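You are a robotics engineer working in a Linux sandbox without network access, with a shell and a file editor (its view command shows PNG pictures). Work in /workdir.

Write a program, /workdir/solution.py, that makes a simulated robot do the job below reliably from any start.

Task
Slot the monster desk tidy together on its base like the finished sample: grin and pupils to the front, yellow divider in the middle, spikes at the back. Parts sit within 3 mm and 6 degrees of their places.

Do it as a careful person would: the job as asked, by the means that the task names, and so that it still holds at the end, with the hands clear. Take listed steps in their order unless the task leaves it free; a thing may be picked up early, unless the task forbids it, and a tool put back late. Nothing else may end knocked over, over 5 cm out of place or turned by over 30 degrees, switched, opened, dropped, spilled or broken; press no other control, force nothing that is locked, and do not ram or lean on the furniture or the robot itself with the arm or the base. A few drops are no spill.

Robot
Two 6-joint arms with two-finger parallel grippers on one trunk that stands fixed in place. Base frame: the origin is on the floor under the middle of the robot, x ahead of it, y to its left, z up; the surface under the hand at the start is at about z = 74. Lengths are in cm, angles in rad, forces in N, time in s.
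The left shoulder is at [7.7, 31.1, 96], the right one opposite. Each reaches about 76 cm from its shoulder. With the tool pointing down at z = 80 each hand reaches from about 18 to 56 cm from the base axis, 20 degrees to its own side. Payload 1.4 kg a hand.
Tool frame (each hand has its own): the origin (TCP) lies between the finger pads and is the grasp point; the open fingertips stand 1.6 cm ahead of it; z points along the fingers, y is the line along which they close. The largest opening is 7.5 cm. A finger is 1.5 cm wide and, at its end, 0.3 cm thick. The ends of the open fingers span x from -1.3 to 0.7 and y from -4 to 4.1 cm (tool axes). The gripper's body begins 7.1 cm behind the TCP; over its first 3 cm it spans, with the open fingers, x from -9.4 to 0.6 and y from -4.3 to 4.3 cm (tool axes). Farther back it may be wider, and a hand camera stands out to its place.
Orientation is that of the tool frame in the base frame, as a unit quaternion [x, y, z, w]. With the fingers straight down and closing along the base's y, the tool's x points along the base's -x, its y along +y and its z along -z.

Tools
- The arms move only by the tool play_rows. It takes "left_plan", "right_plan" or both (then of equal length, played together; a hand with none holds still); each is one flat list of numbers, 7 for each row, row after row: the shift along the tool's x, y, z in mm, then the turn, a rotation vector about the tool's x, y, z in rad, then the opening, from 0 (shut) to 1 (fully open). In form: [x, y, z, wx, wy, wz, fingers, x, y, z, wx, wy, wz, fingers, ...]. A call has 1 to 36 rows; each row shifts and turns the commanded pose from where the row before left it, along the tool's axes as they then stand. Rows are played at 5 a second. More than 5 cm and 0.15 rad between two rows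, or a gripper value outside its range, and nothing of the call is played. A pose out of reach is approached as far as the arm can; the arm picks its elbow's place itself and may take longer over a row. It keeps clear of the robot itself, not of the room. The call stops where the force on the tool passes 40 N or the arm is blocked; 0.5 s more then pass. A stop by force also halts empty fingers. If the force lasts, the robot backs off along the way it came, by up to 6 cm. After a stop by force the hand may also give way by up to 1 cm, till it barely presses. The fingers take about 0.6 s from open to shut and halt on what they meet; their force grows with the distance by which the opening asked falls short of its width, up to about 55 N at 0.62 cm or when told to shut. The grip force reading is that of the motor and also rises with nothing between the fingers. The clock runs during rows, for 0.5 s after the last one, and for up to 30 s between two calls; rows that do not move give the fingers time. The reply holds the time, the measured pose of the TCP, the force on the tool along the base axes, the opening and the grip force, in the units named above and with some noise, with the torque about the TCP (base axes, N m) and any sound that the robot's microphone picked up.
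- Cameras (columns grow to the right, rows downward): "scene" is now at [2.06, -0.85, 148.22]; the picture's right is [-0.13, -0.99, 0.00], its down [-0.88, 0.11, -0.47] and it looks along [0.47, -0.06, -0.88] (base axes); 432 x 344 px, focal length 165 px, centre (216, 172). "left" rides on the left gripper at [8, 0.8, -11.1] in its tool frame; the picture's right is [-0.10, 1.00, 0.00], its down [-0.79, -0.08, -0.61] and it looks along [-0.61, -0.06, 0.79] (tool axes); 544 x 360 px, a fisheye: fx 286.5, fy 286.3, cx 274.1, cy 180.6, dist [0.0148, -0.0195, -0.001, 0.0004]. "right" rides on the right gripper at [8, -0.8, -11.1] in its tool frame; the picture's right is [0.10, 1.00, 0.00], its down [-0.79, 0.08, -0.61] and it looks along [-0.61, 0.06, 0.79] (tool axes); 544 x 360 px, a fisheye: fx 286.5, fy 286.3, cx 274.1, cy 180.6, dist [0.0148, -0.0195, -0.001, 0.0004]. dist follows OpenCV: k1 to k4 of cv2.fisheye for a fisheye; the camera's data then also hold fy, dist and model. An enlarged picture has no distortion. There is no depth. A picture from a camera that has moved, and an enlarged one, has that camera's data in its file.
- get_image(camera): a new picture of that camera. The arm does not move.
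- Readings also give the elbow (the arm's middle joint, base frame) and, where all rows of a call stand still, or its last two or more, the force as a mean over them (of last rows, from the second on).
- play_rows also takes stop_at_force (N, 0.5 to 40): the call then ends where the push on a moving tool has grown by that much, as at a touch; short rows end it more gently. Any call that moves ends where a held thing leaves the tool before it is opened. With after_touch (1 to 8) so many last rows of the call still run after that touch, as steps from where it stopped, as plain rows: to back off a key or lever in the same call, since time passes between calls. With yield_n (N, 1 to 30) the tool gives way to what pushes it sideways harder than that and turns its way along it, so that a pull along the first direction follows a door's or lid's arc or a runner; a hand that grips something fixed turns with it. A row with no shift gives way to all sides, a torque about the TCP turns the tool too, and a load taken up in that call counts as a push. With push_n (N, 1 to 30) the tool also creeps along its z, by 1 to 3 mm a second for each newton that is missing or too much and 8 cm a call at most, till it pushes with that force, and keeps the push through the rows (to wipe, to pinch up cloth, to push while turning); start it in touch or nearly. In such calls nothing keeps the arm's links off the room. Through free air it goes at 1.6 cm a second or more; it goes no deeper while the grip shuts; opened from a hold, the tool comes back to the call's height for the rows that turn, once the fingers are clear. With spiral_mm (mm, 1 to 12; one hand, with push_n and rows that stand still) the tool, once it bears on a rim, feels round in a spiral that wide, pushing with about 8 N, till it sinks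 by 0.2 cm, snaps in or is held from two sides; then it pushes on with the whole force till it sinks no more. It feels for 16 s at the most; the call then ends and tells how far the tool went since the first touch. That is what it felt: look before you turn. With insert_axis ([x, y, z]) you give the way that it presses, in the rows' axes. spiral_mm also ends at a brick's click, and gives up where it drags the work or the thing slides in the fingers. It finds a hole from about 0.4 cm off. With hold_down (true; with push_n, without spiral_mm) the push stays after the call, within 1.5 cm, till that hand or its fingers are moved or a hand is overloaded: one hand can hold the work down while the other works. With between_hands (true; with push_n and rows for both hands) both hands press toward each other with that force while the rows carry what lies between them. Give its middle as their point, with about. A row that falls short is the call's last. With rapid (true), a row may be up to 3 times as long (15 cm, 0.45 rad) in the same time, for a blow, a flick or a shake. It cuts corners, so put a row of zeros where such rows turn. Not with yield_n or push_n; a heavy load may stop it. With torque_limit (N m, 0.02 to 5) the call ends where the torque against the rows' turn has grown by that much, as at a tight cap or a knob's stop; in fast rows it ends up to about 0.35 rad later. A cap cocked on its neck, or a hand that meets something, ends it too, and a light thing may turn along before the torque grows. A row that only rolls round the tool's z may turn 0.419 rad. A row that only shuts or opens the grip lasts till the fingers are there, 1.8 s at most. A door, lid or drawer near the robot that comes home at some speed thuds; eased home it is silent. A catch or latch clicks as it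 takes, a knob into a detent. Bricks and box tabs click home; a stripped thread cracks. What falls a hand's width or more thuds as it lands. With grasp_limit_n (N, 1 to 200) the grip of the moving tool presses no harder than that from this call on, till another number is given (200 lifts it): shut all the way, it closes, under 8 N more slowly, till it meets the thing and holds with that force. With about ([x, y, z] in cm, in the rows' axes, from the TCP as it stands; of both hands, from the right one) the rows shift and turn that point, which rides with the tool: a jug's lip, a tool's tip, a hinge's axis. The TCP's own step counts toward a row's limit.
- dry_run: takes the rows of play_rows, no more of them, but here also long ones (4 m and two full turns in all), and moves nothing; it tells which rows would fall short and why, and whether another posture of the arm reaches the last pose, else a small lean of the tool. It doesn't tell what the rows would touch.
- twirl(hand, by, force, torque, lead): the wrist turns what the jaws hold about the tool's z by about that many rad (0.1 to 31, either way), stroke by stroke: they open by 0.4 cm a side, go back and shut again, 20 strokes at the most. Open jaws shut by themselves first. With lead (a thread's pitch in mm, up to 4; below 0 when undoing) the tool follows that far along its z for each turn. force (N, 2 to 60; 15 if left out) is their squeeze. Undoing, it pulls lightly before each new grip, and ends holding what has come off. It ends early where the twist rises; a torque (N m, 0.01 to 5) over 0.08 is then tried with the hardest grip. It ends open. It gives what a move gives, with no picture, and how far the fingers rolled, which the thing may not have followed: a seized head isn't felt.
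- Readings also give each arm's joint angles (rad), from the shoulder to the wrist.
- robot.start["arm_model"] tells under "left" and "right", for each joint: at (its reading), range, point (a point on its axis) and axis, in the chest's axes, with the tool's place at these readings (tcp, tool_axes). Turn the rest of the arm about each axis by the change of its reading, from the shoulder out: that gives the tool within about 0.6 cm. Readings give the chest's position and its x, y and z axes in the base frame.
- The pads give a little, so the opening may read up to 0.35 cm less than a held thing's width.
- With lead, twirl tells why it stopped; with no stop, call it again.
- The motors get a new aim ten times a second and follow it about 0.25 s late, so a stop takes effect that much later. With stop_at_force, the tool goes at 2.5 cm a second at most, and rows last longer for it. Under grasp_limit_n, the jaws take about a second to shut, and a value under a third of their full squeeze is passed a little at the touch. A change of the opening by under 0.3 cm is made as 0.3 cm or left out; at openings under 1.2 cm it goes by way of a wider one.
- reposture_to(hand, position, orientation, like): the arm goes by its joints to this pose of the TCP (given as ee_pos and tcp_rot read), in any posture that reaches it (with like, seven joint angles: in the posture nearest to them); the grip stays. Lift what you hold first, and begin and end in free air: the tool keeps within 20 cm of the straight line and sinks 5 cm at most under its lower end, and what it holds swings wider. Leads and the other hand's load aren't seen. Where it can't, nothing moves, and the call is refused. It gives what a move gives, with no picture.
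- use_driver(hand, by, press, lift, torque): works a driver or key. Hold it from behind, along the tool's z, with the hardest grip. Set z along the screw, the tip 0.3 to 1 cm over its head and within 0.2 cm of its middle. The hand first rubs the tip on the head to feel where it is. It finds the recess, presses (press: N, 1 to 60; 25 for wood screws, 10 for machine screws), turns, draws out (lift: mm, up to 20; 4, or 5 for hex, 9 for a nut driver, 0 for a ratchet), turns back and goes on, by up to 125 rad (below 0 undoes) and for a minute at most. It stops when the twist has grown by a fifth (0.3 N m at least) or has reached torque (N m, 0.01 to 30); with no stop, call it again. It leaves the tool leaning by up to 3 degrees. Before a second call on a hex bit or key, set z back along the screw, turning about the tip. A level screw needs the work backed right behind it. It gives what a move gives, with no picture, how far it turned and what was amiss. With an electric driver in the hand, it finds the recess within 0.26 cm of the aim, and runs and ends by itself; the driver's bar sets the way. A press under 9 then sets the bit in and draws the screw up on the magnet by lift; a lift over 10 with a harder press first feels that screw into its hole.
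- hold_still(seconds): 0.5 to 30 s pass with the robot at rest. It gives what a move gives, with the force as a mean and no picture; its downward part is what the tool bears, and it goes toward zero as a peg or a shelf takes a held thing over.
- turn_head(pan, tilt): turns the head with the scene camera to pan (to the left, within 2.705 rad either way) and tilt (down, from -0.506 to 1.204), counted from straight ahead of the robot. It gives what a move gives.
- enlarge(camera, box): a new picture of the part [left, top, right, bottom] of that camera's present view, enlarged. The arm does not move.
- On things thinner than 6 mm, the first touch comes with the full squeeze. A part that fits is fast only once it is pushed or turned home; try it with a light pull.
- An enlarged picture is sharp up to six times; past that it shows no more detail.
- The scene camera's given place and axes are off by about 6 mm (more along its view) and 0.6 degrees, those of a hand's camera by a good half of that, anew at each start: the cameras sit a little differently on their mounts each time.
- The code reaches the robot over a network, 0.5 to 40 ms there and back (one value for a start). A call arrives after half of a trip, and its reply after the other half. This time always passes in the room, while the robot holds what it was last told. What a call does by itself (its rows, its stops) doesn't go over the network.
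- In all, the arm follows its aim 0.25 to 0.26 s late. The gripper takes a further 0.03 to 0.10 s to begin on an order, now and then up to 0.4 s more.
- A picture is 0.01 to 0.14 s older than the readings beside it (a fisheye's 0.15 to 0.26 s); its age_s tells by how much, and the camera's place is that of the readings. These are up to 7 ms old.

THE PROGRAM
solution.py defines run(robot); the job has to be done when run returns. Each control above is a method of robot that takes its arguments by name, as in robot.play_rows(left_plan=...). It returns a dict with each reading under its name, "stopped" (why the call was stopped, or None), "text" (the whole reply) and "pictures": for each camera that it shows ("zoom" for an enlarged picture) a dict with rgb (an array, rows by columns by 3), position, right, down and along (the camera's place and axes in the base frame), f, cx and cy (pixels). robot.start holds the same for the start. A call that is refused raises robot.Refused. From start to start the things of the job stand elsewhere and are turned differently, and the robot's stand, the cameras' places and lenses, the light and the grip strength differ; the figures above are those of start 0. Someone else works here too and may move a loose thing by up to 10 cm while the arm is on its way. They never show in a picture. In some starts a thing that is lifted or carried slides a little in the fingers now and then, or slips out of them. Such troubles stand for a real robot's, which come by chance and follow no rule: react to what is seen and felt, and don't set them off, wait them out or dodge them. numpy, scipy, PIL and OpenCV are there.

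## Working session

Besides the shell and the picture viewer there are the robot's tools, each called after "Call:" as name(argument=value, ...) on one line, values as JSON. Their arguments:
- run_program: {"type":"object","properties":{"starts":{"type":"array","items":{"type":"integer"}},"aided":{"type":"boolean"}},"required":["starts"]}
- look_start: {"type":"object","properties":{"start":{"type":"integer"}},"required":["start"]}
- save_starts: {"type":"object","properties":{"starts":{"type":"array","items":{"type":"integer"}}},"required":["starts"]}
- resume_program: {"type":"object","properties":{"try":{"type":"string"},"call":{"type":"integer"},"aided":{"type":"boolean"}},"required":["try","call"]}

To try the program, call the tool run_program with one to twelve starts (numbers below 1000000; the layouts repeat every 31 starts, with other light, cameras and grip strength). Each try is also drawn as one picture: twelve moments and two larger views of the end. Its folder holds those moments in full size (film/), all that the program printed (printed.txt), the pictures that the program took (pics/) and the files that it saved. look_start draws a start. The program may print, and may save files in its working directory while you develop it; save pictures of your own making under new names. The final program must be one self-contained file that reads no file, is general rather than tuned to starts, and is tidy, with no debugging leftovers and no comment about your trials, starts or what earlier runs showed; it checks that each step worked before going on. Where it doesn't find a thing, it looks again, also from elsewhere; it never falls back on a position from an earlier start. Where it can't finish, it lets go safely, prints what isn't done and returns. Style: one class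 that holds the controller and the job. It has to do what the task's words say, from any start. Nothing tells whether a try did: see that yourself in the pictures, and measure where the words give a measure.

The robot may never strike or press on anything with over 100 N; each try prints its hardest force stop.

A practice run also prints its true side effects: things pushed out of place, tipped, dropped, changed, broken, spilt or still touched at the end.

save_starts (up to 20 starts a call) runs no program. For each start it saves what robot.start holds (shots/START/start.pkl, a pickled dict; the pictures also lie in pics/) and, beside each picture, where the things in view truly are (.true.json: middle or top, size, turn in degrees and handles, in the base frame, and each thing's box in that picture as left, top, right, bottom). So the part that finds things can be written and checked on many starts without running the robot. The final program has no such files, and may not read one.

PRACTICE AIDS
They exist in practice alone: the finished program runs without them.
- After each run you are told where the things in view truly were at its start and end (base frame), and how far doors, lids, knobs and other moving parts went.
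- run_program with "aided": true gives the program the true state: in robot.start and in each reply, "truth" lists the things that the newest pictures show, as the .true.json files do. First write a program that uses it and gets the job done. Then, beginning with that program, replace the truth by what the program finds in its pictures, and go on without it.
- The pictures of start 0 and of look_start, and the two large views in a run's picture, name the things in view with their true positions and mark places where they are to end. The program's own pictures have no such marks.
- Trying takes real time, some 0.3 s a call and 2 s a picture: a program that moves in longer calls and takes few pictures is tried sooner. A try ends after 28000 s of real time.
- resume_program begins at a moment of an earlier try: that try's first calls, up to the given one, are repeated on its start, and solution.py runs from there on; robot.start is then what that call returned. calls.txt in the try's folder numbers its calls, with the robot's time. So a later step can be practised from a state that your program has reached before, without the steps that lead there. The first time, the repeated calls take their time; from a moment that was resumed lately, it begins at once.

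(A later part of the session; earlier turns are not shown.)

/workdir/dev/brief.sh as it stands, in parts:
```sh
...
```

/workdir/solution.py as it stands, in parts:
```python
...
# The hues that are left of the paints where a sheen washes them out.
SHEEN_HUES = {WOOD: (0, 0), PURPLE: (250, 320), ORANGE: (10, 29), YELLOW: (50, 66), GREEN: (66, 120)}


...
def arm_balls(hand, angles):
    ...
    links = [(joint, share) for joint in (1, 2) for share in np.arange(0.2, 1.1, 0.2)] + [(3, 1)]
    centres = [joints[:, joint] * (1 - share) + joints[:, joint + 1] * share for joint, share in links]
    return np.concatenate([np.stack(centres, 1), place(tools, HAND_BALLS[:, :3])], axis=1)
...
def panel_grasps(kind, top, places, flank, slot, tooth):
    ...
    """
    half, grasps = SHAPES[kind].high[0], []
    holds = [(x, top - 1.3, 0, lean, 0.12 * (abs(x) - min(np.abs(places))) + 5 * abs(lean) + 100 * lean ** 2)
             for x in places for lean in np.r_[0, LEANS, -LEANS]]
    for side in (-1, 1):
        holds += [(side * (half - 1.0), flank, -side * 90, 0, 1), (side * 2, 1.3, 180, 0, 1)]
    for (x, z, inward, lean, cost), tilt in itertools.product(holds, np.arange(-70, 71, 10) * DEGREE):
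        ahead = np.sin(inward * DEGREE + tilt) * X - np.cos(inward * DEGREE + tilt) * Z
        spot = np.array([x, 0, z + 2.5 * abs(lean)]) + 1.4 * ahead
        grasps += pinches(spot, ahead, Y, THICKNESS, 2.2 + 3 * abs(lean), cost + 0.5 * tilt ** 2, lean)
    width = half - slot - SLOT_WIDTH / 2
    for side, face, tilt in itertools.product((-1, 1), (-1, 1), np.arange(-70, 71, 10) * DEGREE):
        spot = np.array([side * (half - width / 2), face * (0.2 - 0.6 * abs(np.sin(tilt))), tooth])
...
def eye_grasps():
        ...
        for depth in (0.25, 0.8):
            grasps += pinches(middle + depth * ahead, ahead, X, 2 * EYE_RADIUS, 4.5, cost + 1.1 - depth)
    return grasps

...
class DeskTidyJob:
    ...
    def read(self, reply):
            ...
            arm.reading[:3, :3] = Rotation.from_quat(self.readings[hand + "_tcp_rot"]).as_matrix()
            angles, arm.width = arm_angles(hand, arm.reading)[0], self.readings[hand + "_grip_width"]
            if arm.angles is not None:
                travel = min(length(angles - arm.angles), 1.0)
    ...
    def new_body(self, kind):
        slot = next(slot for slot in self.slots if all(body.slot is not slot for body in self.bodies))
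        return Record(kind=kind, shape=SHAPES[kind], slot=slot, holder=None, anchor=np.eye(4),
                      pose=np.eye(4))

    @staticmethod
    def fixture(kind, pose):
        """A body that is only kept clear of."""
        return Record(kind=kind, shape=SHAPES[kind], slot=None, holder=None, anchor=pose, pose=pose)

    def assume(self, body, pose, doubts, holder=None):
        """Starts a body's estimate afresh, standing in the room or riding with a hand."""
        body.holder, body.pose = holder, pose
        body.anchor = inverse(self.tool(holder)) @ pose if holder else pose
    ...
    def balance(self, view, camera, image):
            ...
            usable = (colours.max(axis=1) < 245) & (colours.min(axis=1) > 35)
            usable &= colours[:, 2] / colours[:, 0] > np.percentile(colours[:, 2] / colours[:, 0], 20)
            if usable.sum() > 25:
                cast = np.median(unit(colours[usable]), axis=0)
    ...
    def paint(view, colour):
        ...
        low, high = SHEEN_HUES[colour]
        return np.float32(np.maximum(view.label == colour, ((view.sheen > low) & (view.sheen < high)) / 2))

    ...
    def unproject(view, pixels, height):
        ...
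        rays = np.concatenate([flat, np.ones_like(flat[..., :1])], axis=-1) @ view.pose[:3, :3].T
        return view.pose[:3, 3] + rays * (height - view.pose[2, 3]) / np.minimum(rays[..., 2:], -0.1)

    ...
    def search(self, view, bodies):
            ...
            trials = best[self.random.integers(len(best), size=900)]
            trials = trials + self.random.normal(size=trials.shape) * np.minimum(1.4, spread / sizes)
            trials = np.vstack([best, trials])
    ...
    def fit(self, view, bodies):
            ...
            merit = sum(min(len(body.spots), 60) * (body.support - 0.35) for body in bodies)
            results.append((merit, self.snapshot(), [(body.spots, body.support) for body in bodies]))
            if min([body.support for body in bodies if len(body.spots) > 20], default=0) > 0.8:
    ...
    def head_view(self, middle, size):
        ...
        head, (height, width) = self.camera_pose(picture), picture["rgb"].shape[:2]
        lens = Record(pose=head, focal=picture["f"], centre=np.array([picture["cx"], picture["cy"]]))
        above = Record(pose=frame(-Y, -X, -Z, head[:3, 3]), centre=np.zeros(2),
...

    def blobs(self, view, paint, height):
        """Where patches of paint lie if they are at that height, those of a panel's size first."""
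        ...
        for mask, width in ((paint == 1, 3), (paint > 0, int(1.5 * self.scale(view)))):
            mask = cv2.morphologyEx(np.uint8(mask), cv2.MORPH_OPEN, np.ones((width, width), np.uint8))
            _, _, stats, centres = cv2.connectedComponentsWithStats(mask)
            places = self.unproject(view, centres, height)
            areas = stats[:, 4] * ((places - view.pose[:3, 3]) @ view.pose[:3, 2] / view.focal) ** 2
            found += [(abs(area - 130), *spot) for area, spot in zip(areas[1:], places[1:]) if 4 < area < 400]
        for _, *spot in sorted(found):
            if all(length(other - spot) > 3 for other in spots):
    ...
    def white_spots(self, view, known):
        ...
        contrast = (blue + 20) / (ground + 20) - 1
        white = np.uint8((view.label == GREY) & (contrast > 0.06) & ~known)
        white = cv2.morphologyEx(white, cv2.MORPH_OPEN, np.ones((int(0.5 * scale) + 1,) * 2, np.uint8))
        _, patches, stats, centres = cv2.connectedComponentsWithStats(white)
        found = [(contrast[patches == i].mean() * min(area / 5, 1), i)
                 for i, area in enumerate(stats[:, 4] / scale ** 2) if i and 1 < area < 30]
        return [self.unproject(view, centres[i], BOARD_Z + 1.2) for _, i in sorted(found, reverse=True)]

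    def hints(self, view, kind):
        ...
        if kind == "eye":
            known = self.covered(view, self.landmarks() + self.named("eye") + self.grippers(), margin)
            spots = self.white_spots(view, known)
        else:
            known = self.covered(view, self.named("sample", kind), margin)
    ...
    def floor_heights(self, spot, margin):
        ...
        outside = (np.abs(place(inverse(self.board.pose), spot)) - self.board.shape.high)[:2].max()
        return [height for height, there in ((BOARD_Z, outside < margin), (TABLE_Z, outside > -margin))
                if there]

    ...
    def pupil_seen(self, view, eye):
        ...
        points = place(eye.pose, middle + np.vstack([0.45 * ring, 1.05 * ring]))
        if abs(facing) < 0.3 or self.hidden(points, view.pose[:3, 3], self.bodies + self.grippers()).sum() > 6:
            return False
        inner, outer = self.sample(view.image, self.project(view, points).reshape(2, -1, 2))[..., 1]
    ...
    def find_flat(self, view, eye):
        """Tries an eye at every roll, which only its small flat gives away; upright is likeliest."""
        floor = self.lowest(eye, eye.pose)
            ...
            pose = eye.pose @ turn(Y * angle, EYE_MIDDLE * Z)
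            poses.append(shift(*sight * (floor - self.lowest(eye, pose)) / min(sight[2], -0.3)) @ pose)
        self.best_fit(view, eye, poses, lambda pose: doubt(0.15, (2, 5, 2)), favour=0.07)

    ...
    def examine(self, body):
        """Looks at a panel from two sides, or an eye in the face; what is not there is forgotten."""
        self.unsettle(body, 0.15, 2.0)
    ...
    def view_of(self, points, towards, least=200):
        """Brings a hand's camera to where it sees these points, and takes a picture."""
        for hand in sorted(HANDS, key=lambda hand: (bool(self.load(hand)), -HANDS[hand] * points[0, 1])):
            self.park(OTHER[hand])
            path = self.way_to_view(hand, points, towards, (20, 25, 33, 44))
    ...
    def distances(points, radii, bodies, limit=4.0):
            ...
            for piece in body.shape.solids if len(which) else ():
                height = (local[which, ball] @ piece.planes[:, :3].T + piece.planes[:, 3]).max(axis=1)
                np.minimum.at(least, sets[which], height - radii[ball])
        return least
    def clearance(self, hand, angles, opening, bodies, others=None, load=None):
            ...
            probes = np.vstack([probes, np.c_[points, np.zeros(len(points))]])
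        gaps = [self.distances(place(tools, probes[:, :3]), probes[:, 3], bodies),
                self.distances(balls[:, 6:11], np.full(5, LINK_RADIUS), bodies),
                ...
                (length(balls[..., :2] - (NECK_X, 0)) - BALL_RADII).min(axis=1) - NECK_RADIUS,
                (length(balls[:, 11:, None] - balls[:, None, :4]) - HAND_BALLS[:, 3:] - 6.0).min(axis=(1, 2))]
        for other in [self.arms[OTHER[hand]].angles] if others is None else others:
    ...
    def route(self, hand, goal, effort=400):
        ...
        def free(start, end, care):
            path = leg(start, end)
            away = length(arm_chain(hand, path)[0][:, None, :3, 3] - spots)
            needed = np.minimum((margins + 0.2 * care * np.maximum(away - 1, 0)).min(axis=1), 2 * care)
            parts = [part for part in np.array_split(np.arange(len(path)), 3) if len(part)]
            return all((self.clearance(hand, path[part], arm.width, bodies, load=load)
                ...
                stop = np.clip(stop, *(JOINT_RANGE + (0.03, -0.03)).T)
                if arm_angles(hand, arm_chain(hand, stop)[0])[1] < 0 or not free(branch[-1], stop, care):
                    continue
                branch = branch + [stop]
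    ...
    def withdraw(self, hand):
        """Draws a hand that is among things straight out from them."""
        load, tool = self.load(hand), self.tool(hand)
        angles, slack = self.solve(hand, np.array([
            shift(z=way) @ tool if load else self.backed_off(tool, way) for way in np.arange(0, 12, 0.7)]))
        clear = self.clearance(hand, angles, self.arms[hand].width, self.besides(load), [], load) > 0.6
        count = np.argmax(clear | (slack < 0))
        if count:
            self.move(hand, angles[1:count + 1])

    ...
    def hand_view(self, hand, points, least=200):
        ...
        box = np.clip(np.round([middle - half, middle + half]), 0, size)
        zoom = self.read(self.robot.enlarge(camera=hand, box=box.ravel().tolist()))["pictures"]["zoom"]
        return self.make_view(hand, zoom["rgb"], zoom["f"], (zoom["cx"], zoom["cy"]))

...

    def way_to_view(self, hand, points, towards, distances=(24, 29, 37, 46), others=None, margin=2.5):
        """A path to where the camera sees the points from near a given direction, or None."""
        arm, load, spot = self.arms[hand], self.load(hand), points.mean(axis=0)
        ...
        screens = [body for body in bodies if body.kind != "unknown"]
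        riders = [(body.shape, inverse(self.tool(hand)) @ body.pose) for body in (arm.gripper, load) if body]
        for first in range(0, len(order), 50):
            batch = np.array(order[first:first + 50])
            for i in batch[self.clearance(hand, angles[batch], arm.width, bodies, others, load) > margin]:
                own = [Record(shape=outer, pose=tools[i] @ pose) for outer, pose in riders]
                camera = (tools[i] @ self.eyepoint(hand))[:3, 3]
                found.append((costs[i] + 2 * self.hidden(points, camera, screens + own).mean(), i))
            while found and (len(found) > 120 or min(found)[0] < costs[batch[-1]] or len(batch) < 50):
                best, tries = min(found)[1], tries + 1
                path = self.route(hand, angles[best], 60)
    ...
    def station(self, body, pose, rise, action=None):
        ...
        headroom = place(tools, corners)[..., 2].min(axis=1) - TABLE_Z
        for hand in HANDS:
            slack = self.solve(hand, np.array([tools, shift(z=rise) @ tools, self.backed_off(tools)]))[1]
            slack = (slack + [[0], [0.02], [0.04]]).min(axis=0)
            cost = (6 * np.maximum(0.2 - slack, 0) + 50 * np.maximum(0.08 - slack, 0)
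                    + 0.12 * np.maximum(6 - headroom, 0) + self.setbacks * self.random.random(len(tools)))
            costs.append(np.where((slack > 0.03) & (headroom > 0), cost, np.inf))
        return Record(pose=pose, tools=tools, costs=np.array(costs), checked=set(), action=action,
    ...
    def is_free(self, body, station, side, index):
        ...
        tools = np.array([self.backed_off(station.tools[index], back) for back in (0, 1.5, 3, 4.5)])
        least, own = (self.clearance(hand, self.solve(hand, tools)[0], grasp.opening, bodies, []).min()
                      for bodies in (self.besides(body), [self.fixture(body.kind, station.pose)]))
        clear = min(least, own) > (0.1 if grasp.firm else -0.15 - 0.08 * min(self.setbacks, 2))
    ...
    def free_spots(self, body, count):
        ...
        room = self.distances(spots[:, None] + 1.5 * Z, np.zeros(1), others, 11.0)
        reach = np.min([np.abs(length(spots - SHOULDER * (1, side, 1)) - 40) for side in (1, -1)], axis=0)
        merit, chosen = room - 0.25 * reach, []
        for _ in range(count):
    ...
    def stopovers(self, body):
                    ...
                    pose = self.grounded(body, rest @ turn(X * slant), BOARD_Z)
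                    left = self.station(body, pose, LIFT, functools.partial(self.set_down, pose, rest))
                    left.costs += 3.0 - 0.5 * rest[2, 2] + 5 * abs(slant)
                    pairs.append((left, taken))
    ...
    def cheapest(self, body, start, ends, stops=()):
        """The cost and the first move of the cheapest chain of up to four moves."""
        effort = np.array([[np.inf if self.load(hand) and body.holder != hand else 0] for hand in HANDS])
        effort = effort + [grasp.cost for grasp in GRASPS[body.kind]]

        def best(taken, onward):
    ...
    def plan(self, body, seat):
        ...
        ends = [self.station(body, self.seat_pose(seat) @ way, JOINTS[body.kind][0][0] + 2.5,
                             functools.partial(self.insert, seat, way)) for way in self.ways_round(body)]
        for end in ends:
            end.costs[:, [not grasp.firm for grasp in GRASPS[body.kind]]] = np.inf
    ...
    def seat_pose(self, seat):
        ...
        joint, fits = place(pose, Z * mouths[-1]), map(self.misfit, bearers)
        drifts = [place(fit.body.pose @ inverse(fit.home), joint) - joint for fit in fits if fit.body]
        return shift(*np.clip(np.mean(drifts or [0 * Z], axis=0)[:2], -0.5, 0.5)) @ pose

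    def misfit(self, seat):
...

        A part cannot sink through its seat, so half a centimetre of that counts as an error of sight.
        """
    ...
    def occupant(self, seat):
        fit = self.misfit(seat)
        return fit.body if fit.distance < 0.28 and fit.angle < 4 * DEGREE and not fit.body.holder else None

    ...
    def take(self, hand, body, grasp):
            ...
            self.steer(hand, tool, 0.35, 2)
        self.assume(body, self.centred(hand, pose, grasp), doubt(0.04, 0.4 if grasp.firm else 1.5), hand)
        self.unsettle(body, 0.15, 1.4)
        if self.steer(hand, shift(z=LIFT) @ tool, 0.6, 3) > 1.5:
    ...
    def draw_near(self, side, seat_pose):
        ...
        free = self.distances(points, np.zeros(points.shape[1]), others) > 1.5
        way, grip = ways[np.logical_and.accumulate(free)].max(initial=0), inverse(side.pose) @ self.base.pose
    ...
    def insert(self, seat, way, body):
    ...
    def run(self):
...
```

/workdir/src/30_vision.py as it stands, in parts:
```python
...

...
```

```bash
cd /workdir; cp -r src bak/src_1315; cat > v/e.py <<'EOF'
exec(open('/workdir/dev/ed.py').read())
sub('10','''SHEEN_HUES = {WOOD: (0, 0), PURPLE: (250, 320), ORANGE: (10, 29), YELLOW: (50, 66), GREEN: (66, 120)}''',
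'''SHEEN_HUES = {WOOD: (0, 0), PURPLE: (250, 320), ORANGE: (10, 29), YELLOW: (50, 66),
              GREEN: (66, 120)}''')
sub('10','''    centres = [joints[:, joint] * (1 - share) + joints[:, joint + 1] * share for joint, share in links]''',
'''    centres = [joints[:, i] * (1 - share) + joints[:, i + 1] * share for i, share in links]''')
sub('10','''    half, grasps = SHAPES[kind].high[0], []
    holds = [(x, top - 1.3, 0, lean, 0.12 * (abs(x) - min(np.abs(places))) + 5 * abs(lean) + 100 * lean ** 2)
''','''    half, tilts, grasps = SHAPES[kind].high[0], np.arange(-70, 71, 10) * DEGREE, []
    holds = [(x, top - 1.3, 0, lean, 0.12 * (abs(x) - places[0]) + 5 * abs(lean) + 100 * lean ** 2)
''')
sub('10','''itertools.product(holds, np.arange(-70, 71, 10) * DEGREE):''','''itertools.product(holds, tilts):''')
sub('10','''itertools.product((-1, 1), (-1, 1), np.arange(-70, 71, 10) * DEGREE):''','''itertools.product((-1, 1), (-1, 1), tilts):''')
sub('10','''        grasps += pinches(spot, ahead, Y, THICKNESS, 2.2 + 3 * abs(lean), cost + 0.5 * tilt ** 2, lean)''',
'''        grasps += pinches(spot, ahead, Y, THICKNESS, 2.2 + 3 * abs(lean),
                          cost + 0.5 * tilt ** 2, lean)''')
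sub('10','''            grasps += pinches(middle + depth * ahead, ahead, X, 2 * EYE_RADIUS, 4.5, cost + 1.1 - depth)''',
'''            grasps += pinches(middle + depth * ahead, ahead, X, 2 * EYE_RADIUS,
                              4.5, cost + 1.1 - depth)''')
sub('20','''            angles, arm.width = arm_angles(hand, arm.reading)[0], self.readings[hand + "_grip_width"]
''','''            arm.width = self.readings[hand + "_grip_width"]
            angles = arm_angles(hand, arm.reading)[0]
''')
sub('20','''        slot = next(slot for slot in self.slots if all(body.slot is not slot for body in self.bodies))
        return Record(kind=kind, shape=SHAPES[kind], slot=slot, holder=None, anchor=np.eye(4),
                      pose=np.eye(4))''','''        spare = [slot for slot in self.slots if all(body.slot is not slot for body in self.bodies)]
        return Record(kind=kind, shape=SHAPES[kind], slot=spare[0], holder=None, anchor=np.eye(4),
                      pose=np.eye(4))''')
sub('30','''            usable &= colours[:, 2] / colours[:, 0] > np.percentile(colours[:, 2] / colours[:, 0], 20)
''','''            blueness = colours[:, 2] / colours[:, 0]
            usable &= blueness > np.percentile(blueness, 20)
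''')
sub('30','''        return np.float32(np.maximum(view.label == colour, ((view.sheen > low) & (view.sheen < high)) / 2))''',
'''        washed_out = (view.sheen > low) & (view.sheen < high)
        return np.float32(np.maximum(view.label == colour, washed_out / 2))''')
sub('30','''        return view.pose[:3, 3] + rays * (height - view.pose[2, 3]) / np.minimum(rays[..., 2:], -0.1)''',
'''        camera = view.pose[:3, 3]
        return camera + rays * (height - camera[2]) / np.minimum(rays[..., 2:], -0.1)''')
sub('30','''            trials = trials + self.random.normal(size=trials.shape) * np.minimum(1.4, spread / sizes)''',
'''            trials += self.random.normal(size=trials.shape) * np.minimum(1.4, spread / sizes)''')
sub('30','''            results.append((merit, self.snapshot(), [(body.spots, body.support) for body in bodies]))''',
'''            findings = [(body.spots, body.support) for body in bodies]
            results.append((merit, self.snapshot(), findings))''')
sub('40','''        lens = Record(pose=head, focal=picture["f"], centre=np.array([picture["cx"], picture["cy"]]))''',
'''        lens = Record(pose=head, focal=picture["f"], centre=np.r_[picture["cx"], picture["cy"]])''')
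sub('40','''            mask = cv2.morphologyEx(np.uint8(mask), cv2.MORPH_OPEN, np.ones((width, width), np.uint8))
            _, _, stats, centres = cv2.connectedComponentsWithStats(mask)
            places = self.unproject(view, centres, height)
            areas = stats[:, 4] * ((places - view.pose[:3, 3]) @ view.pose[:3, 2] / view.focal) ** 2
            found += [(abs(area - 130), *spot) for area, spot in zip(areas[1:], places[1:]) if 4 < area < 400]
''','''            _, sizes, centres = self.patches(mask, width)
            places = self.unproject(view, centres, height)
            areas = sizes * ((places - view.pose[:3, 3]) @ view.pose[:3, 2] / view.focal) ** 2
            found += [(abs(area - 130), *spot) for area, spot in zip(areas[1:], places[1:])
                      if 4 < area < 400]
''')
sub('40','''    def blobs(self''','''    @staticmethod
    def patches(mask, width):
        """Numbers a mask's patches that are at least this wide; gives their sizes and centres."""
        mask = cv2.morphologyEx(np.uint8(mask), cv2.MORPH_OPEN, np.ones((width, width), np.uint8))
        _, numbers, stats, centres = cv2.connectedComponentsWithStats(mask)
        return numbers, stats[:, cv2.CC_STAT_AREA], centres

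    def blobs(self''')
sub('40','''        white = np.uint8((view.label == GREY) & (contrast > 0.06) & ~known)
        white = cv2.morphologyEx(white, cv2.MORPH_OPEN, np.ones((int(0.5 * scale) + 1,) * 2, np.uint8))
        _, patches, stats, centres = cv2.connectedComponentsWithStats(white)
        found = [(contrast[patches == i].mean() * min(area / 5, 1), i)
                 for i, area in enumerate(stats[:, 4] / scale ** 2) if i and 1 < area < 30]
        return [self.unproject(view, centres[i], BOARD_Z + 1.2) for _, i in sorted(found, reverse=True)]
''','''        white = (view.label == GREY) & (contrast > 0.06) & ~known
        numbers, sizes, centres = self.patches(white, int(0.5 * scale) + 1)
        found = [(contrast[numbers == i].mean() * min(area / 5, 1), i)
                 for i, area in enumerate(sizes / scale ** 2) if i and 1 < area < 30]
        return [self.unproject(view, centres[i], BOARD_Z + 1.2) for _, i in sorted(found)[::-1]]
''')
sub('40','''            known = self.covered(view, self.landmarks() + self.named("eye") + self.grippers(), margin)
            spots = self.white_spots(view, known)
''','''            bodies = self.landmarks() + self.named("eye") + self.grippers()
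            spots = self.white_spots(view, self.covered(view, bodies, margin))
''')
sub('40','''        return [height for height, there in ((BOARD_Z, outside < margin), (TABLE_Z, outside > -margin))
                if there]''','''        surfaces = {BOARD_Z: outside < margin, TABLE_Z: outside > -margin}
        return [height for height, there in surfaces.items() if there]''')
sub('40','''        if abs(facing) < 0.3 or self.hidden(points, view.pose[:3, 3], self.bodies + self.grippers()).sum() > 6:
''','''        hidden = self.hidden(points, view.pose[:3, 3], self.bodies + self.grippers())
        if abs(facing) < 0.3 or hidden.sum() > 6:
''')
sub('40','''"""Tries an eye at every roll, which only its small flat gives away; upright is likeliest."""''','''"""Tries an eye at every roll, which only its flat gives away; upright is likeliest."""''')
sub('40','''            poses.append(shift(*sight * (floor - self.lowest(eye, pose)) / min(sight[2], -0.3)) @ pose)
''','''            rise = floor - self.lowest(eye, pose)
            poses.append(shift(*sight * rise / min(sight[2], -0.3)) @ pose)
''')
sub('40','''"""Looks at a panel from two sides, or an eye in the face; what is not there is forgotten."""''','''"""Looks at a panel from two sides, or an eye in the face; forgets what is not there."""''')
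sub('40','''        for hand in sorted(HANDS, key=lambda hand: (bool(self.load(hand)), -HANDS[hand] * points[0, 1])):
''','''        nearest_first = sorted(HANDS, key=lambda hand: -HANDS[hand] * points[0, 1])
        for hand in sorted(nearest_first, key=lambda hand: bool(self.load(hand))):
''')
sub('50','''                height = (local[which, ball] @ piece.planes[:, :3].T + piece.planes[:, 3]).max(axis=1)
                np.minimum.at(least, sets[which], height - radii[ball])''','''                heights = local[which, ball] @ piece.planes[:, :3].T + piece.planes[:, 3]
                np.minimum.at(least, sets[which], heights.max(axis=1) - radii[ball])''')
sub('50','''        gaps = [self.distances(place(tools, probes[:, :3]), probes[:, 3], bodies),''','''        from_upper_arm = length(balls[:, 11:, None] - balls[:, None, :4]) - HAND_BALLS[:, 3:]
        gaps = [self.distances(place(tools, probes[:, :3]), probes[:, 3], bodies),''')
sub('50','''                (length(balls[:, 11:, None] - balls[:, None, :4]) - HAND_BALLS[:, 3:] - 6.0).min(axis=(1, 2))]''','''                from_upper_arm.min(axis=(1, 2)) - 6.0]''')
sub('50','''            away = length(arm_chain(hand, path)[0][:, None, :3, 3] - spots)
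            needed = np.minimum((margins + 0.2 * care * np.maximum(away - 1, 0)).min(axis=1), 2 * care)
''','''            away = np.maximum(length(arm_chain(hand, path)[0][:, None, :3, 3] - spots) - 1, 0)
            needed = np.minimum((margins + 0.2 * care * away).min(axis=1), 2 * care)
''')
sub('50','''                if arm_angles(hand, arm_chain(hand, stop)[0])[1] < 0 or not free(branch[-1], stop, care):
''','''                slack = arm_angles(hand, arm_chain(hand, stop)[0])[1]
                if slack < 0 or not free(branch[-1], stop, care):
''')
sub('50','''        load, tool = self.load(hand), self.tool(hand)
        angles, slack = self.solve(hand, np.array([
            shift(z=way) @ tool if load else self.backed_off(tool, way) for way in np.arange(0, 12, 0.7)]))
        clear = self.clearance(hand, angles, self.arms[hand].width, self.besides(load), [], load) > 0.6
        count = np.argmax(clear | (slack < 0))
''','''        load, tool = self.load(hand), self.tool(hand)
        tools = [shift(z=way) @ tool if load else self.backed_off(tool, way)
                 for way in np.arange(0, 12, 0.7)]
        angles, slack = self.solve(hand, np.array(tools))
        room = self.clearance(hand, angles, self.arms[hand].width, self.besides(load), [], load)
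        count = np.argmax((room > 0.6) | (slack < 0))
''')
sub('50','''        zoom = self.read(self.robot.enlarge(camera=hand, box=box.ravel().tolist()))["pictures"]["zoom"]
''','''        reply = self.robot.enlarge(camera=hand, box=box.ravel().tolist())
        zoom = self.read(reply)["pictures"]["zoom"]
''')
sub('50','''distances=(24, 29, 37, 46), others=None, margin=2.5):''','''distances=(24, 29, 37, 46), others=None,
                    margin=2.5):''')
sub('50','''        riders = [(body.shape, inverse(self.tool(hand)) @ body.pose) for body in (arm.gripper, load) if body]
''','''        riders = [(body.shape, inverse(self.tool(hand)) @ body.pose)
                  for body in (arm.gripper, load) if body]
''')
sub('50','''            for i in batch[self.clearance(hand, angles[batch], arm.width, bodies, others, load) > margin]:
''','''            room = self.clearance(hand, angles[batch], arm.width, bodies, others, load)
            for i in batch[room > margin]:
''')
sub('50','''            while found and (len(found) > 120 or min(found)[0] < costs[batch[-1]] or len(batch) < 50):
''','''            bound = costs[batch[-1]] if len(batch) == 50 else np.inf
            while found and (len(found) > 120 or min(found)[0] < bound):
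''')
sub('60','''        for hand in HANDS:
            slack = self.solve(hand, np.array([tools, shift(z=rise) @ tools, self.backed_off(tools)]))[1]
            slack = (slack + [[0], [0.02], [0.04]]).min(axis=0)
            cost = (6 * np.maximum(0.2 - slack, 0) + 50 * np.maximum(0.08 - slack, 0)
                    + 0.12 * np.maximum(6 - headroom, 0) + self.setbacks * self.random.random(len(tools)))
''','''        stops = np.array([tools, shift(z=rise) @ tools, self.backed_off(tools)])
        for hand in HANDS:
            slack = (self.solve(hand, stops)[1] + [[0], [0.02], [0.04]]).min(axis=0)
            cost = (6 * np.maximum(0.2 - slack, 0) + 50 * np.maximum(0.08 - slack, 0)
                    + 0.12 * np.maximum(6 - headroom, 0)
                    + self.setbacks * self.random.random(len(tools)))
''')
sub('60','''        least, own = (self.clearance(hand, self.solve(hand, tools)[0], grasp.opening, bodies, []).min()
''','''        angles = self.solve(hand, tools)[0]
        least, own = (self.clearance(hand, angles, grasp.opening, bodies, []).min()
''')
sub('60','''        reach = np.min([np.abs(length(spots - SHOULDER * (1, side, 1)) - 40) for side in (1, -1)], axis=0)
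        merit, chosen = room - 0.25 * reach, []''','''        reaches = [np.abs(length(spots - SHOULDER * (1, side, 1)) - 40) for side in HANDS.values()]
        merit, chosen = room - 0.25 * np.min(reaches, axis=0), []''')
sub('60','''                    left = self.station(body, pose, LIFT, functools.partial(self.set_down, pose, rest))
''','''                    action = functools.partial(self.set_down, pose, rest)
                    left = self.station(body, pose, LIFT, action)
''')
sub('60','''        effort = np.array([[np.inf if self.load(hand) and body.holder != hand else 0] for hand in HANDS])
        effort = effort + [grasp.cost for grasp in GRASPS[body.kind]]
''','''        busy = [[np.inf if self.load(hand) and body.holder != hand else 0] for hand in HANDS]
        effort = np.array(busy) + [grasp.cost for grasp in GRASPS[body.kind]]
''')
sub('60','''functools.partial(self.insert, seat, way)) for way in self.ways_round(body)]''','''functools.partial(self.insert, seat, way))
                for way in self.ways_round(body)]''')
sub('60','''        drifts = [place(fit.body.pose @ inverse(fit.home), joint) - joint for fit in fits if fit.body]''','''        drifts = [place(fit.body.pose @ inverse(fit.home), joint) - joint
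                  for fit in fits if fit.body]''')
sub('60','''A part cannot sink through its seat, so half a centimetre of that counts as an error of sight.''','''A part cannot sink through its seat, so a little of that counts as an error of sight.''')
sub('60','''        return fit.body if fit.distance < 0.28 and fit.angle < 4 * DEGREE and not fit.body.holder else None''','''        seated = fit.distance < 0.28 and fit.angle < 4 * DEGREE and not fit.body.holder
        return fit.body if seated else None''')
sub('70','''        self.assume(body, self.centred(hand, pose, grasp), doubt(0.04, 0.4 if grasp.firm else 1.5), hand)
''','''        doubts = doubt(0.04, 0.4 if grasp.firm else 1.5)
        self.assume(body, self.centred(hand, pose, grasp), doubts, hand)
''')
sub('70','''        way, grip = ways[np.logical_and.accumulate(free)].max(initial=0), inverse(side.pose) @ self.base.pose
''','''        way = ways[np.logical_and.accumulate(free)].max(initial=0)
        grip = inverse(side.pose) @ self.base.pose
''')
sub('70','''            if self.base.support < 0.3 and len(self.base.spots) > 60 or not all(map(self.occupant, bearers)):
''','''            base_gone = self.base.support < 0.3 and len(self.base.spots) > 60
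            if base_gone or not all(map(self.occupant, bearers)):
''')
sub('70','''            self.fixture(kind, self.base.pose @ pose) for kind, pose in SEATS.values() if kind != "eye"]''','''            self.fixture(kind, self.base.pose @ pose)
            for kind, pose in SEATS.values() if kind != "eye"]''')
sub('70','''"""Does the job, starting afresh after each setback, and leaves the hands empty and clear."""''','''"""Does the job, starting afresh after a setback, and leaves the hands empty and clear."""''')
EOF
python3 v/e.py; grep -n -E '^.{101,}' src/*.py | cut -c5-; dev/build.sh; python3 - <<'EOF'
import ast,re
src=open('/workdir/solution.py').read(); t=ast.parse(src)
names=[]
for n in ast.walk(t):
    if isinstance(n,(ast.FunctionDef,ast.ClassDef)): names.append(n.name)
for n in t.body:
    if isinstance(n,ast.Assign):
        for x in n.targets: names+=[m.id for m in ast.walk(x) if isinstance(m,ast.Name)]
print([n for n in set(names) if len(re.findall(r'\b'+n+r'\b',src))<2])
# unused locals
for f in ast.walk(t):
    if isinstance(f,ast.FunctionDef):
        st={m.id for m in ast.walk(f) if isinstance(m,ast.Name) and isinstance(m.ctx,ast.Store)}|{a.arg for a in f.args.args}
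        ld={m.id for m in ast.walk(f) if isinstance(m,ast.Name) and isinstance(m.ctx,ast.Load)}
        u=st-ld-{'_'}
        if u: print(f.name,u)
EOF
```

```text
['__init__']
trace {'self'}
```

```bash
cd /workdir; cat > v/e.py <<'EOF'
exec(open('/workdir/dev/ed.py').read())
sub('30','''    def trace(self, view, pose, edges):''','''    @staticmethod
    def trace(view, pose, edges):''')
EOF
python3 v/e.py; dev/build.sh; python3 v/t.py | tail -1; python3 dev/t52.py 041_start146/ck209 divider | head -4; timeout 400 python3 dev/t49.py 0 '043*' 2>&1 | tail -22 | cut -c1-150
```

```text
obs 280 MB [91, 94]
[([65.3, 14.7, 78.9], 5, -90.0)]
[65.53 15.2  78.97] z [-0.09 -0.    1.  ] y [-1.   -0.01 -0.09]
left 5
   1236 tooth 0 ahead [ 0.82  0.01 -0.57] slack [1.11 1.1  1.19] [('spiked', -0.28), ('board', -0.24), ('divider', -0.04)]
1 1
```

```bash
cd /workdir; cat dev/t49.py | head -30
```

```text
# make_out on dumped views of panels whose middle is in view; prints failures
exec(open('/workdir/dev/load.py').read())
n=ok=0
for f in sorted(sum((glob.glob(f'/workdir/runs/{p}/mo*.pkl') for p in sys.argv[2:]),[]))[int(sys.argv[1])::2]:
    d,view,kind,*spot=pickle.load(open(f,'rb'))
    if kind=='eye': continue
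    j=DeskTidyJob.__new__(DeskTidyJob); j.__dict__=d; relabel(view); legacy(j)
    tr=[t for t in d.get('truth') or [] if kind in t['name'] and all(length(place(b.pose,b.shape.middle)-t['centre'])>3 for b in j.named(kind))]
    if not tr or not spot: continue
    c=np.array(tr[0]['centre'],float)
    if length((c-spot[0])[:2])>9 or (('152' in f or '110' in f or '154' in f) and int(f.split('mo')[-1][:-4])>300): continue
    H=j.hints(view,kind); t=time.process_time(); b=j.make_out(view,kind,spot[0]); n+=1
    good=b and length(place(b.pose,b.shape.middle)-c)<2.2 and abs(abs(b.pose[2,2])-abs(np.cos(tr[0]['tilt']*DEGREE)))<0.15; ok+=bool(good)
    if not good: print(f[14:],kind,'OK' if good else 'BAD','hints',[round(length((h-c)[:2]),1) for h in H[:4]],b and f"{b.support:.2f}/{len(b.spots)} at {place(b.pose,b.shape.middle).round(1)} tilt {np.degrees(np.arccos(b.pose[2,2])):.0f}",c,tr[0]['tilt'],f"cpu {time.process_time()-t:.0f}",flush=True)
print(ok,n)
```

Call:
run_program(starts=[1023,1024,1025,1026,1027,1028,1029,1030])

```text
start 1023: the program ran to its end; ended at 627 s after 441 calls; force stops 0; side effects: none; picture: runs/044_start1023/film.png
truly, at the start (base frame, cm): side panel middle [39.5, 14.5, 79.2], turned -90.0 degrees; side panel middle [39.5, 29.0, 79.2], turned -90.0 degrees; spiked panel middle [52.0, 30.0, 80.9], turned -90.0 degrees; divider panel middle [55.5, 14.5, 78.9], turned -90.0 degrees; face panel middle [41.0, -20.5, 79.5], turned -90.0 degrees; wooden eye middle [31.0, -39.4, 76.4], turned -152.0 degrees; wooden eye middle [46.9, -17.8, 76.4], turned 0.0 degrees; finished desk tidy middle [53.3, -35.5, 81.6], turned -90.0 degrees; red jumper middle [48.3, -69.9, 76.7], its own corners (two of the hem, then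 the upper outer ends) [[49.2, -60.6, 74.5], [53.6, -81.1, 74.2], [47.3, -72.0, 74.1], [46.1, -70.7, 74.1]], the middle of its top edge [55.5, -72.3, 74.2], 15% lying open
truly, at the end (base frame, cm): side panel middle [45.6, -8.0, 79.9], turned 0.0 degrees; side panel middle [45.6, 2.0, 79.9], turned 180.0 degrees; spiked panel middle [49.6, -3.0, 82.3], turned -90.0 degrees; divider panel middle [45.6, -3.1, 80.3], turned -90.0 degrees; face panel middle [41.6, -3.0, 80.9], turned -90.0 degrees; wooden eye middle [41.6, -0.4, 85.8], turned -89.0 degrees; wooden eye middle [41.7, -5.6, 85.8], turned -89.0 degrees; finished desk tidy middle [53.3, -35.5, 81.6], turned -90.0 degrees; red jumper middle [48.3, -69.9, 76.7], its own corners (two of the hem, then the upper outer ends) [[49.2, -60.6, 74.5], [53.6, -81.1, 74.2], [47.3, -72.0, 74.1], [46.1, -70.7, 74.1]], the middle of its top edge [55.5, -72.3, 74.2], 15% lying open
The desk tidy is complete.

start 1024: the program ran to its end; ended at 703 s after 450 calls; force stops 0; side effects: none; picture: runs/044_start1024/film.png
truly, at the start (base frame, cm): side panel middle [39.5, 14.5, 79.2], turned -90.0 degrees; side panel middle [39.5, 29.0, 79.2], turned -90.0 degrees; spiked panel middle [52.0, 30.0, 80.9], turned -90.0 degrees; divider panel middle [55.5, 14.5, 78.9], turned -90.0 degrees; face panel middle [41.0, -20.5, 79.5], turned -90.0 degrees; wooden eye middle [35.6, -38.8, 76.4], turned -65.0 degrees; wooden eye middle [55.1, -19.3, 76.4], turned 51.0 degrees; desk tidy project board middle [44.5, -3.0, 75.4], turned -90.0 degrees; desk tidy base middle [45.5, -3.0, 75.6], turned -90.0 degrees; finished desk tidy middle [53.3, -35.5, 81.6], turned -90.0 degrees; red jumper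 middle [48.3, -69.9, 76.7], its own corners (two of the hem, then the upper outer ends) [[49.2, -60.6, 74.5], [53.5, -81.1, 74.2], [47.2, -72.0, 74.1], [46.0, -70.7, 74.1]], the middle of its top edge [55.5, -72.4, 74.2], 15% lying open
truly, at the end (base frame, cm): side panel middle [45.6, -8.0, 79.9], turned 0.0 degrees; side panel middle [45.6, 2.0, 79.9], turned 180.0 degrees; spiked panel middle [49.6, -3.0, 82.3], turned 90.0 degrees; divider panel middle [45.6, -3.0, 80.3], turned -90.0 degrees; face panel middle [41.5, -3.0, 80.9], turned -90.0 degrees; wooden eye middle [41.6, -0.3, 85.8], turned -90.0 degrees; wooden eye middle [41.5, -5.6, 85.8], turned -90.0 degrees; finished desk tidy middle [53.3, -35.5, 81.6], turned -90.0 degrees; red jumper middle [48.3, -69.9, 76.7], its own corners (two of the hem, then the upper outer ends) [[49.2, -60.6, 74.5], [53.5, -81.1, 74.2], [47.2, -72.0, 74.1], [46.0, -70.7, 74.1]], the middle of its top edge [55.5, -72.4, 74.2], 15% lying open
The desk tidy is complete.

start 1025: the program ran to its end; ended at 887 s after 609 calls; force stops 0; side effects: none; picture: runs/044_start1025/film.png
truly, at the start (base frame, cm): side panel middle [39.5, 14.5, 79.2], turned -90.0 degrees; side panel middle [39.5, 29.0, 79.2], turned -90.0 degrees; spiked panel middle [52.0, 30.0, 80.9], turned -90.0 degrees; divider panel middle [55.5, 14.5, 78.9], turned -90.0 degrees; face panel middle [41.0, -20.5, 79.5], turned -90.0 degrees; wooden eye middle [49.9, -15.7, 76.4], turned 85.0 degrees; wooden eye middle [33.6, -13.4, 76.4], turned 159.0 degrees; finished desk tidy middle [53.3, -35.5, 81.6], turned -90.0 degrees; red jumper middle [48.3, -69.9, 76.7], its own corners (two of the hem, then the upper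 outer ends) [[49.2, -60.6, 74.5], [53.6, -81.1, 74.2], [47.3, -72.0, 74.1], [46.1, -70.7, 74.1]], the middle of its top edge [55.5, -72.3, 74.2], 15% lying open
truly, at the end (base frame, cm): side panel middle [45.6, -8.0, 79.9], turned 0.0 degrees; side panel middle [45.6, 2.0, 79.9], turned -180.0 degrees; spiked panel middle [49.6, -3.0, 82.3], turned 90.0 degrees; divider panel middle [45.6, -3.0, 80.3], turned -90.0 degrees; face panel middle [41.6, -3.1, 80.9], turned -90.0 degrees; wooden eye middle [41.6, -5.7, 85.8], turned -89.0 degrees; wooden eye middle [41.6, -0.5, 85.8], turned -89.0 degrees; finished desk tidy middle [53.3, -35.5, 81.6], turned -90.0 degrees; red jumper middle [48.3, -69.9, 76.7], its own corners (two of the hem, then the upper outer ends) [[49.2, -60.6, 74.5], [53.6, -81.1, 74.2], [47.3, -72.0, 74.1], [46.1, -70.7, 74.1]], the middle of its top edge [55.5, -72.3, 74.2], 15% lying open
Setback: the eye slipped out of the right hand.
Setback: the eye slipped out of the right hand.
The desk tidy is complete.

start 1026: the program ran to its end; ended at 611 s after 442 calls; force stops 0; side effects: none; picture: runs/044_start1026/film.png
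truly, at the start (base frame, cm): side panel middle [44.5, 19.5, 79.2], turned -90.0 degrees; side panel middle [44.5, 34.0, 79.2], turned -90.0 degrees; spiked panel middle [57.0, 35.0, 80.9], turned -90.0 degrees; divider panel middle [60.5, 19.5, 78.9], turned -90.0 degrees; face panel middle [46.0, -15.5, 79.5], turned -90.0 degrees; wooden eye middle [34.5, -22.7, 76.4], turned -122.0 degrees; wooden eye middle [41.1, -27.7, 76.4], turned 61.0 degrees; desk tidy base middle [50.5, 2.0, 75.6], turned -90.0 degrees; desk tidy project board middle [49.5, 2.0, 75.4], turned -90.0 degrees; finished desk tidy middle [58.3, -30.5, 81.6], turned -90.0 degrees
truly, at the end (base frame, cm): side panel middle [50.6, -3.0, 79.9], turned 0.0 degrees; side panel middle [50.6, 7.0, 79.9], turned 180.0 degrees; spiked panel middle [54.6, 1.9, 82.3], turned 90.0 degrees; divider panel middle [50.6, 2.0, 80.3], turned -90.0 degrees; face panel middle [46.6, 2.0, 80.9], turned -90.0 degrees; wooden eye middle [46.6, 4.7, 85.8], turned -91.0 degrees; wooden eye middle [46.6, -0.5, 85.8], turned -90.0 degrees
The desk tidy is complete.

start 1027: the program ran to its end; ended at 719 s after 483 calls; force stops 0; side effects: none; picture: runs/044_start1027/film.png
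truly, at the start (base frame, cm): side panel middle [44.5, 29.5, 79.2], turned -90.0 degrees; side panel middle [44.5, 44.0, 79.2], turned -90.0 degrees; spiked panel middle [57.0, 45.0, 80.9], turned -90.0 degrees; divider panel middle [60.5, 29.5, 78.9], turned -90.0 degrees; face panel middle [46.0, -5.5, 79.5], turned -90.0 degrees; wooden eye middle [38.5, -35.2, 75.5], turned 82.0 degrees; wooden eye middle [50.9, -5.1, 76.4], turned -131.0 degrees; desk tidy project board middle [49.5, 12.0, 75.4], turned -90.0 degrees; desk tidy base middle [50.5, 12.0, 75.6], turned -90.0 degrees; red jumper middle [53.3, -54.9, 76.7], its own corners (two of the hem, then the upper outer ends) [[54.2, -45.6, 74.5], [58.5, -66.1, 74.2], [52.2, -57.0, 74.1], [51.0, -55.7, 74.1]], the middle of its top edge [60.5, -57.4, 74.2], 15% lying open; finished desk tidy middle [58.3, -20.5, 81.6], turned -90.0 degrees
truly, at the end (base frame, cm): side panel middle [50.6, 7.0, 79.9], turned -180.0 degrees; side panel middle [50.6, 17.0, 79.9], turned -180.0 degrees; spiked panel middle [54.5, 12.0, 82.3], turned 90.0 degrees; divider panel middle [50.5, 12.0, 80.3], turned 90.0 degrees; face panel middle [46.5, 11.9, 80.9], turned -90.0 degrees; wooden eye middle [46.6, 9.3, 85.8], turned -89.0 degrees; wooden eye middle [46.6, 14.5, 85.8], turned -90.0 degrees; red jumper middle [53.3, -54.9, 76.7], its own corners (two of the hem, then the upper outer ends) [[54.2, -45.6, 74.5], [58.5, -66.1, 74.2], [52.2, -57.0, 74.1], [51.0, -55.7, 74.1]], the middle of its top edge [60.5, -57.4, 74.2], 15% lying open
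The desk tidy is complete.

start 1028: the program ran to its end; ended at 589 s after 435 calls; force stops 0; side effects: none; picture: runs/044_start1028/film.png
truly, at the start (base frame, cm): side panel middle [39.5, 9.5, 79.2], turned -90.0 degrees; side panel middle [39.5, 24.0, 79.2], turned -90.0 degrees; spiked panel middle [52.0, 25.0, 80.9], turned -90.0 degrees; divider panel middle [55.5, 9.5, 78.9], turned -90.0 degrees; face panel middle [41.0, -25.5, 79.5], turned -90.0 degrees; wooden eye middle [29.1, -43.8, 76.4], turned 18.0 degrees; wooden eye middle [31.0, -26.3, 76.4], turned 121.0 degrees; finished desk tidy middle [53.3, -40.5, 81.6], turned -90.0 degrees; red jumper middle [48.3, -74.9, 76.7], its own corners (two of the hem, then the upper outer ends) [[49.2, -65.6, 74.5], [53.6, -86.1, 74.2], [47.3, -77.0, 74.1], [46.1, -75.7, 74.1]], the middle of its top edge [55.5, -77.3, 74.2], 15% lying open
truly, at the end (base frame, cm): side panel middle [45.6, -13.0, 79.9], turned 180.0 degrees; side panel middle [45.6, -3.0, 79.9], turned 0.0 degrees; spiked panel middle [49.6, -8.0, 82.3], turned -90.0 degrees; divider panel middle [45.6, -8.0, 80.3], turned -90.0 degrees; face panel middle [41.6, -8.0, 80.9], turned -90.0 degrees; wooden eye middle [41.7, -10.6, 85.8], turned -89.0 degrees; wooden eye middle [41.6, -5.4, 85.8], turned -90.0 degrees; finished desk tidy middle [53.3, -40.5, 81.6], turned -90.0 degrees
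The desk tidy is complete.

start 1029: the program ran to its end; ended at 602 s after 440 calls; force stops 0; side effects: none; picture: runs/044_start1029/film.png
truly, at the start (base frame, cm): side panel middle [44.5, 19.5, 79.2], turned -90.0 degrees; side panel middle [44.5, 34.0, 79.2], turned -90.0 degrees; spiked panel middle [57.0, 35.0, 80.9], turned -90.0 degrees; divider panel middle [60.5, 19.5, 78.9], turned -90.0 degrees; face panel middle [46.0, -15.5, 79.5], turned -90.0 degrees; wooden eye middle [36.8, -17.5, 76.4], turned -74.0 degrees; wooden eye middle [40.3, -36.9, 76.4], turned -153.0 degrees; desk tidy base middle [50.5, 2.0, 75.6], turned -90.0 degrees; desk tidy project board middle [49.5, 2.0, 75.4], turned -90.0 degrees; finished desk tidy middle [58.3, -30.5, 81.6], turned -90.0 degrees
truly, at the end (base frame, cm): side panel middle [50.6, -2.9, 79.9], turned 0.0 degrees; side panel middle [50.6, 7.1, 79.9], turned -180.0 degrees; spiked panel middle [54.6, 2.1, 82.3], turned 90.0 degrees; divider panel middle [50.6, 2.1, 80.3], turned -90.0 degrees; face panel middle [46.6, 2.1, 80.9], turned -90.0 degrees; wooden eye middle [46.6, -0.5, 85.8], turned -91.0 degrees; wooden eye middle [46.6, 4.7, 85.8], turned -90.0 degrees; red jumper middle [53.3, -64.9, 76.7], its own corners (two of the hem, then the upper outer ends) [[54.2, -55.6, 74.5], [58.6, -76.1, 74.2], [52.3, -67.0, 74.1], [51.1, -65.7, 74.1]], the middle of its top edge [60.5, -67.3, 74.2], 15% lying open
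The desk tidy is complete.

start 1030: the program ran to its end; ended at 787 s after 494 calls; force stops 0; side effects: none; picture: runs/044_start1030/film.png
truly, at the start (base frame, cm): side panel middle [34.5, 29.5, 79.2], turned -90.0 degrees; side panel middle [34.5, 44.0, 79.2], turned -90.0 degrees; spiked panel middle [47.0, 45.0, 80.9], turned -90.0 degrees; divider panel middle [50.5, 29.5, 78.9], turned -90.0 degrees; face panel middle [36.0, -5.5, 79.5], turned -90.0 degrees; wooden eye middle [26.1, 5.9, 76.4], turned -109.0 degrees; wooden eye middle [22.7, -30.4, 74.8], turned -30.0 degrees; desk tidy base middle [40.5, 12.0, 75.6], turned -90.0 degrees; desk tidy project board middle [39.5, 12.0, 75.4], turned -90.0 degrees; red jumper middle [43.3, -54.9, 76.7], its own corners (two of the hem, then the upper outer ends) [[44.2, -45.6, 74.5], [48.6, -66.1, 74.2], [42.2, -57.0, 74.1], [41.1, -55.7, 74.1]], the middle of its top edge [50.5, -57.3, 74.2], 15% lying open; finished desk tidy middle [48.3, -20.5, 81.6], turned -90.0 degrees
truly, at the end (base frame, cm): side panel middle [40.6, 7.0, 79.9], turned 0.0 degrees; side panel middle [40.6, 17.0, 79.9], turned 180.0 degrees; spiked panel middle [44.6, 12.0, 82.3], turned -90.0 degrees; divider panel middle [40.5, 12.0, 80.3], turned -90.0 degrees; face panel middle [36.6, 12.0, 80.9], turned -90.0 degrees; wooden eye middle [36.6, 14.6, 85.8], turned -89.0 degrees; wooden eye middle [36.6, 9.4, 85.8], turned -90.0 degrees; red jumper middle [43.3, -54.9, 76.7], its own corners (two of the hem, then the upper outer ends) [[44.2, -45.6, 74.5], [48.6, -66.1, 74.2], [42.2, -57.0, 74.1], [41.1, -55.7, 74.1]], the middle of its top edge [50.5, -57.3, 74.2], 15% lying open; desk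 tidy project board middle [39.5, 12.0, 75.4], turned -90.0 degrees; desk tidy base middle [40.5, 12.0, 75.6], turned -90.0 degrees; finished desk tidy middle [48.3, -20.5, 81.6], turned -90.0 degrees
Setback: what should bear the face is out of place.
The desk tidy is complete.
```

View /workdir/runs/044_start1030/film.png

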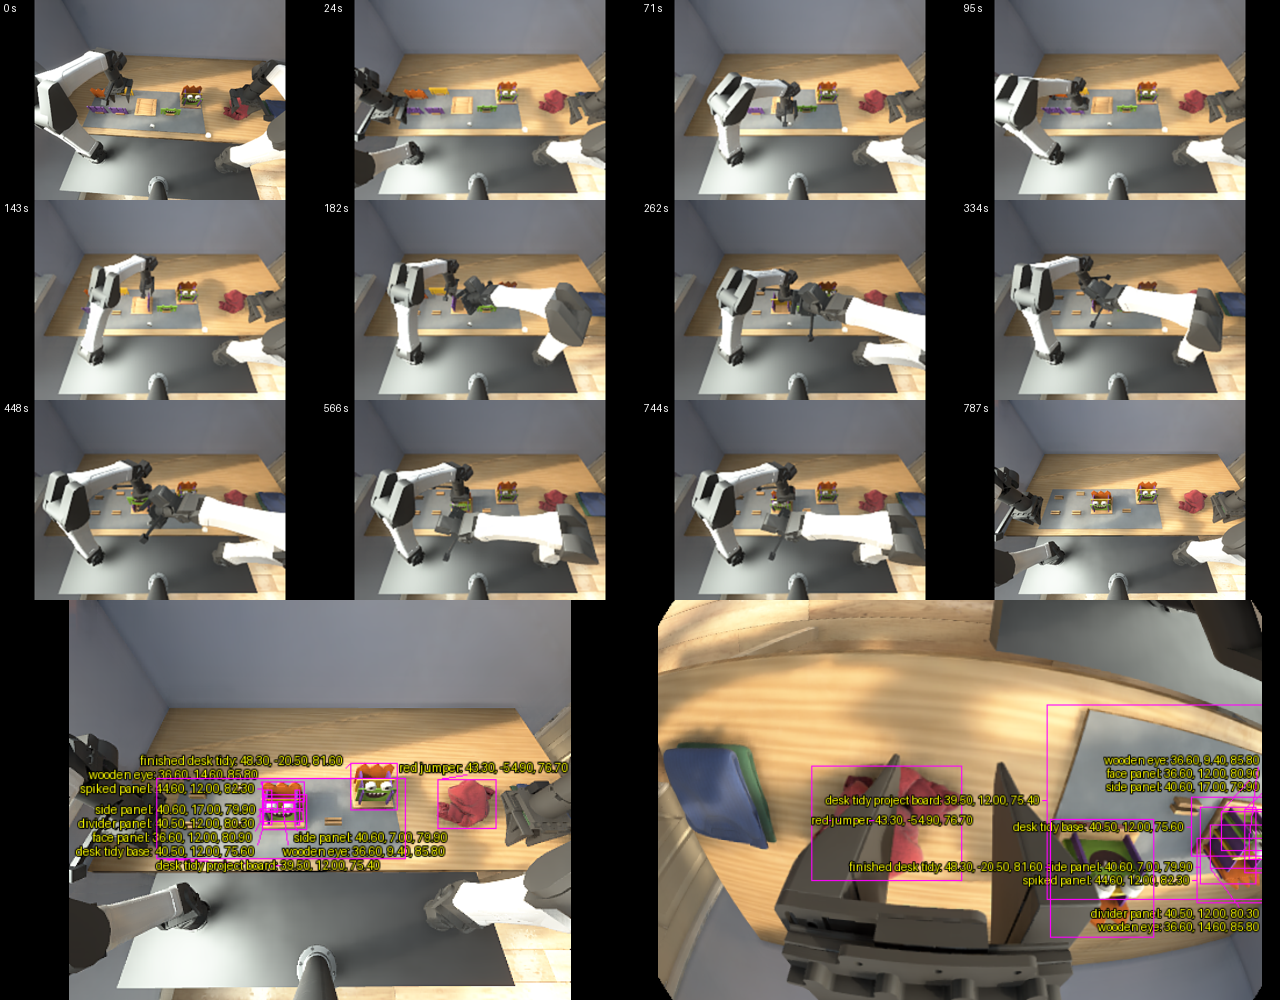

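```bash
cd /workdir; cp solution.py bak/solution_044_8of8.py; cp -r src bak/src_044
```

```text
(no output)
```

```bash
cd /workdir; dev/build.sh dev/x5.py; cat > dev/sum.sh <<'EOF'
#!/bin/bash
# sum.sh NNN: unusual events of a batch
cd /workdir
for d in runs/$1_*; do r=${d#runs/}; echo "== $r $(tail -1 $d/log.txt | cut -c1-60)"; dev/brief.sh $r "TROUBLE|STOPPED|SOUND|PUT|LOST|LOWERED|DROP|FORGOT|Error" ${2:-110} | grep -v -E "LOWERED -?[0-9]\.[0-9]mm" | sed -E 's/ cam [0-9.]+mm [0-9.]+d//; s/the commanded pose.*//'; done
EOF
chmod +x dev/sum.sh
```

```text
(no output)
```

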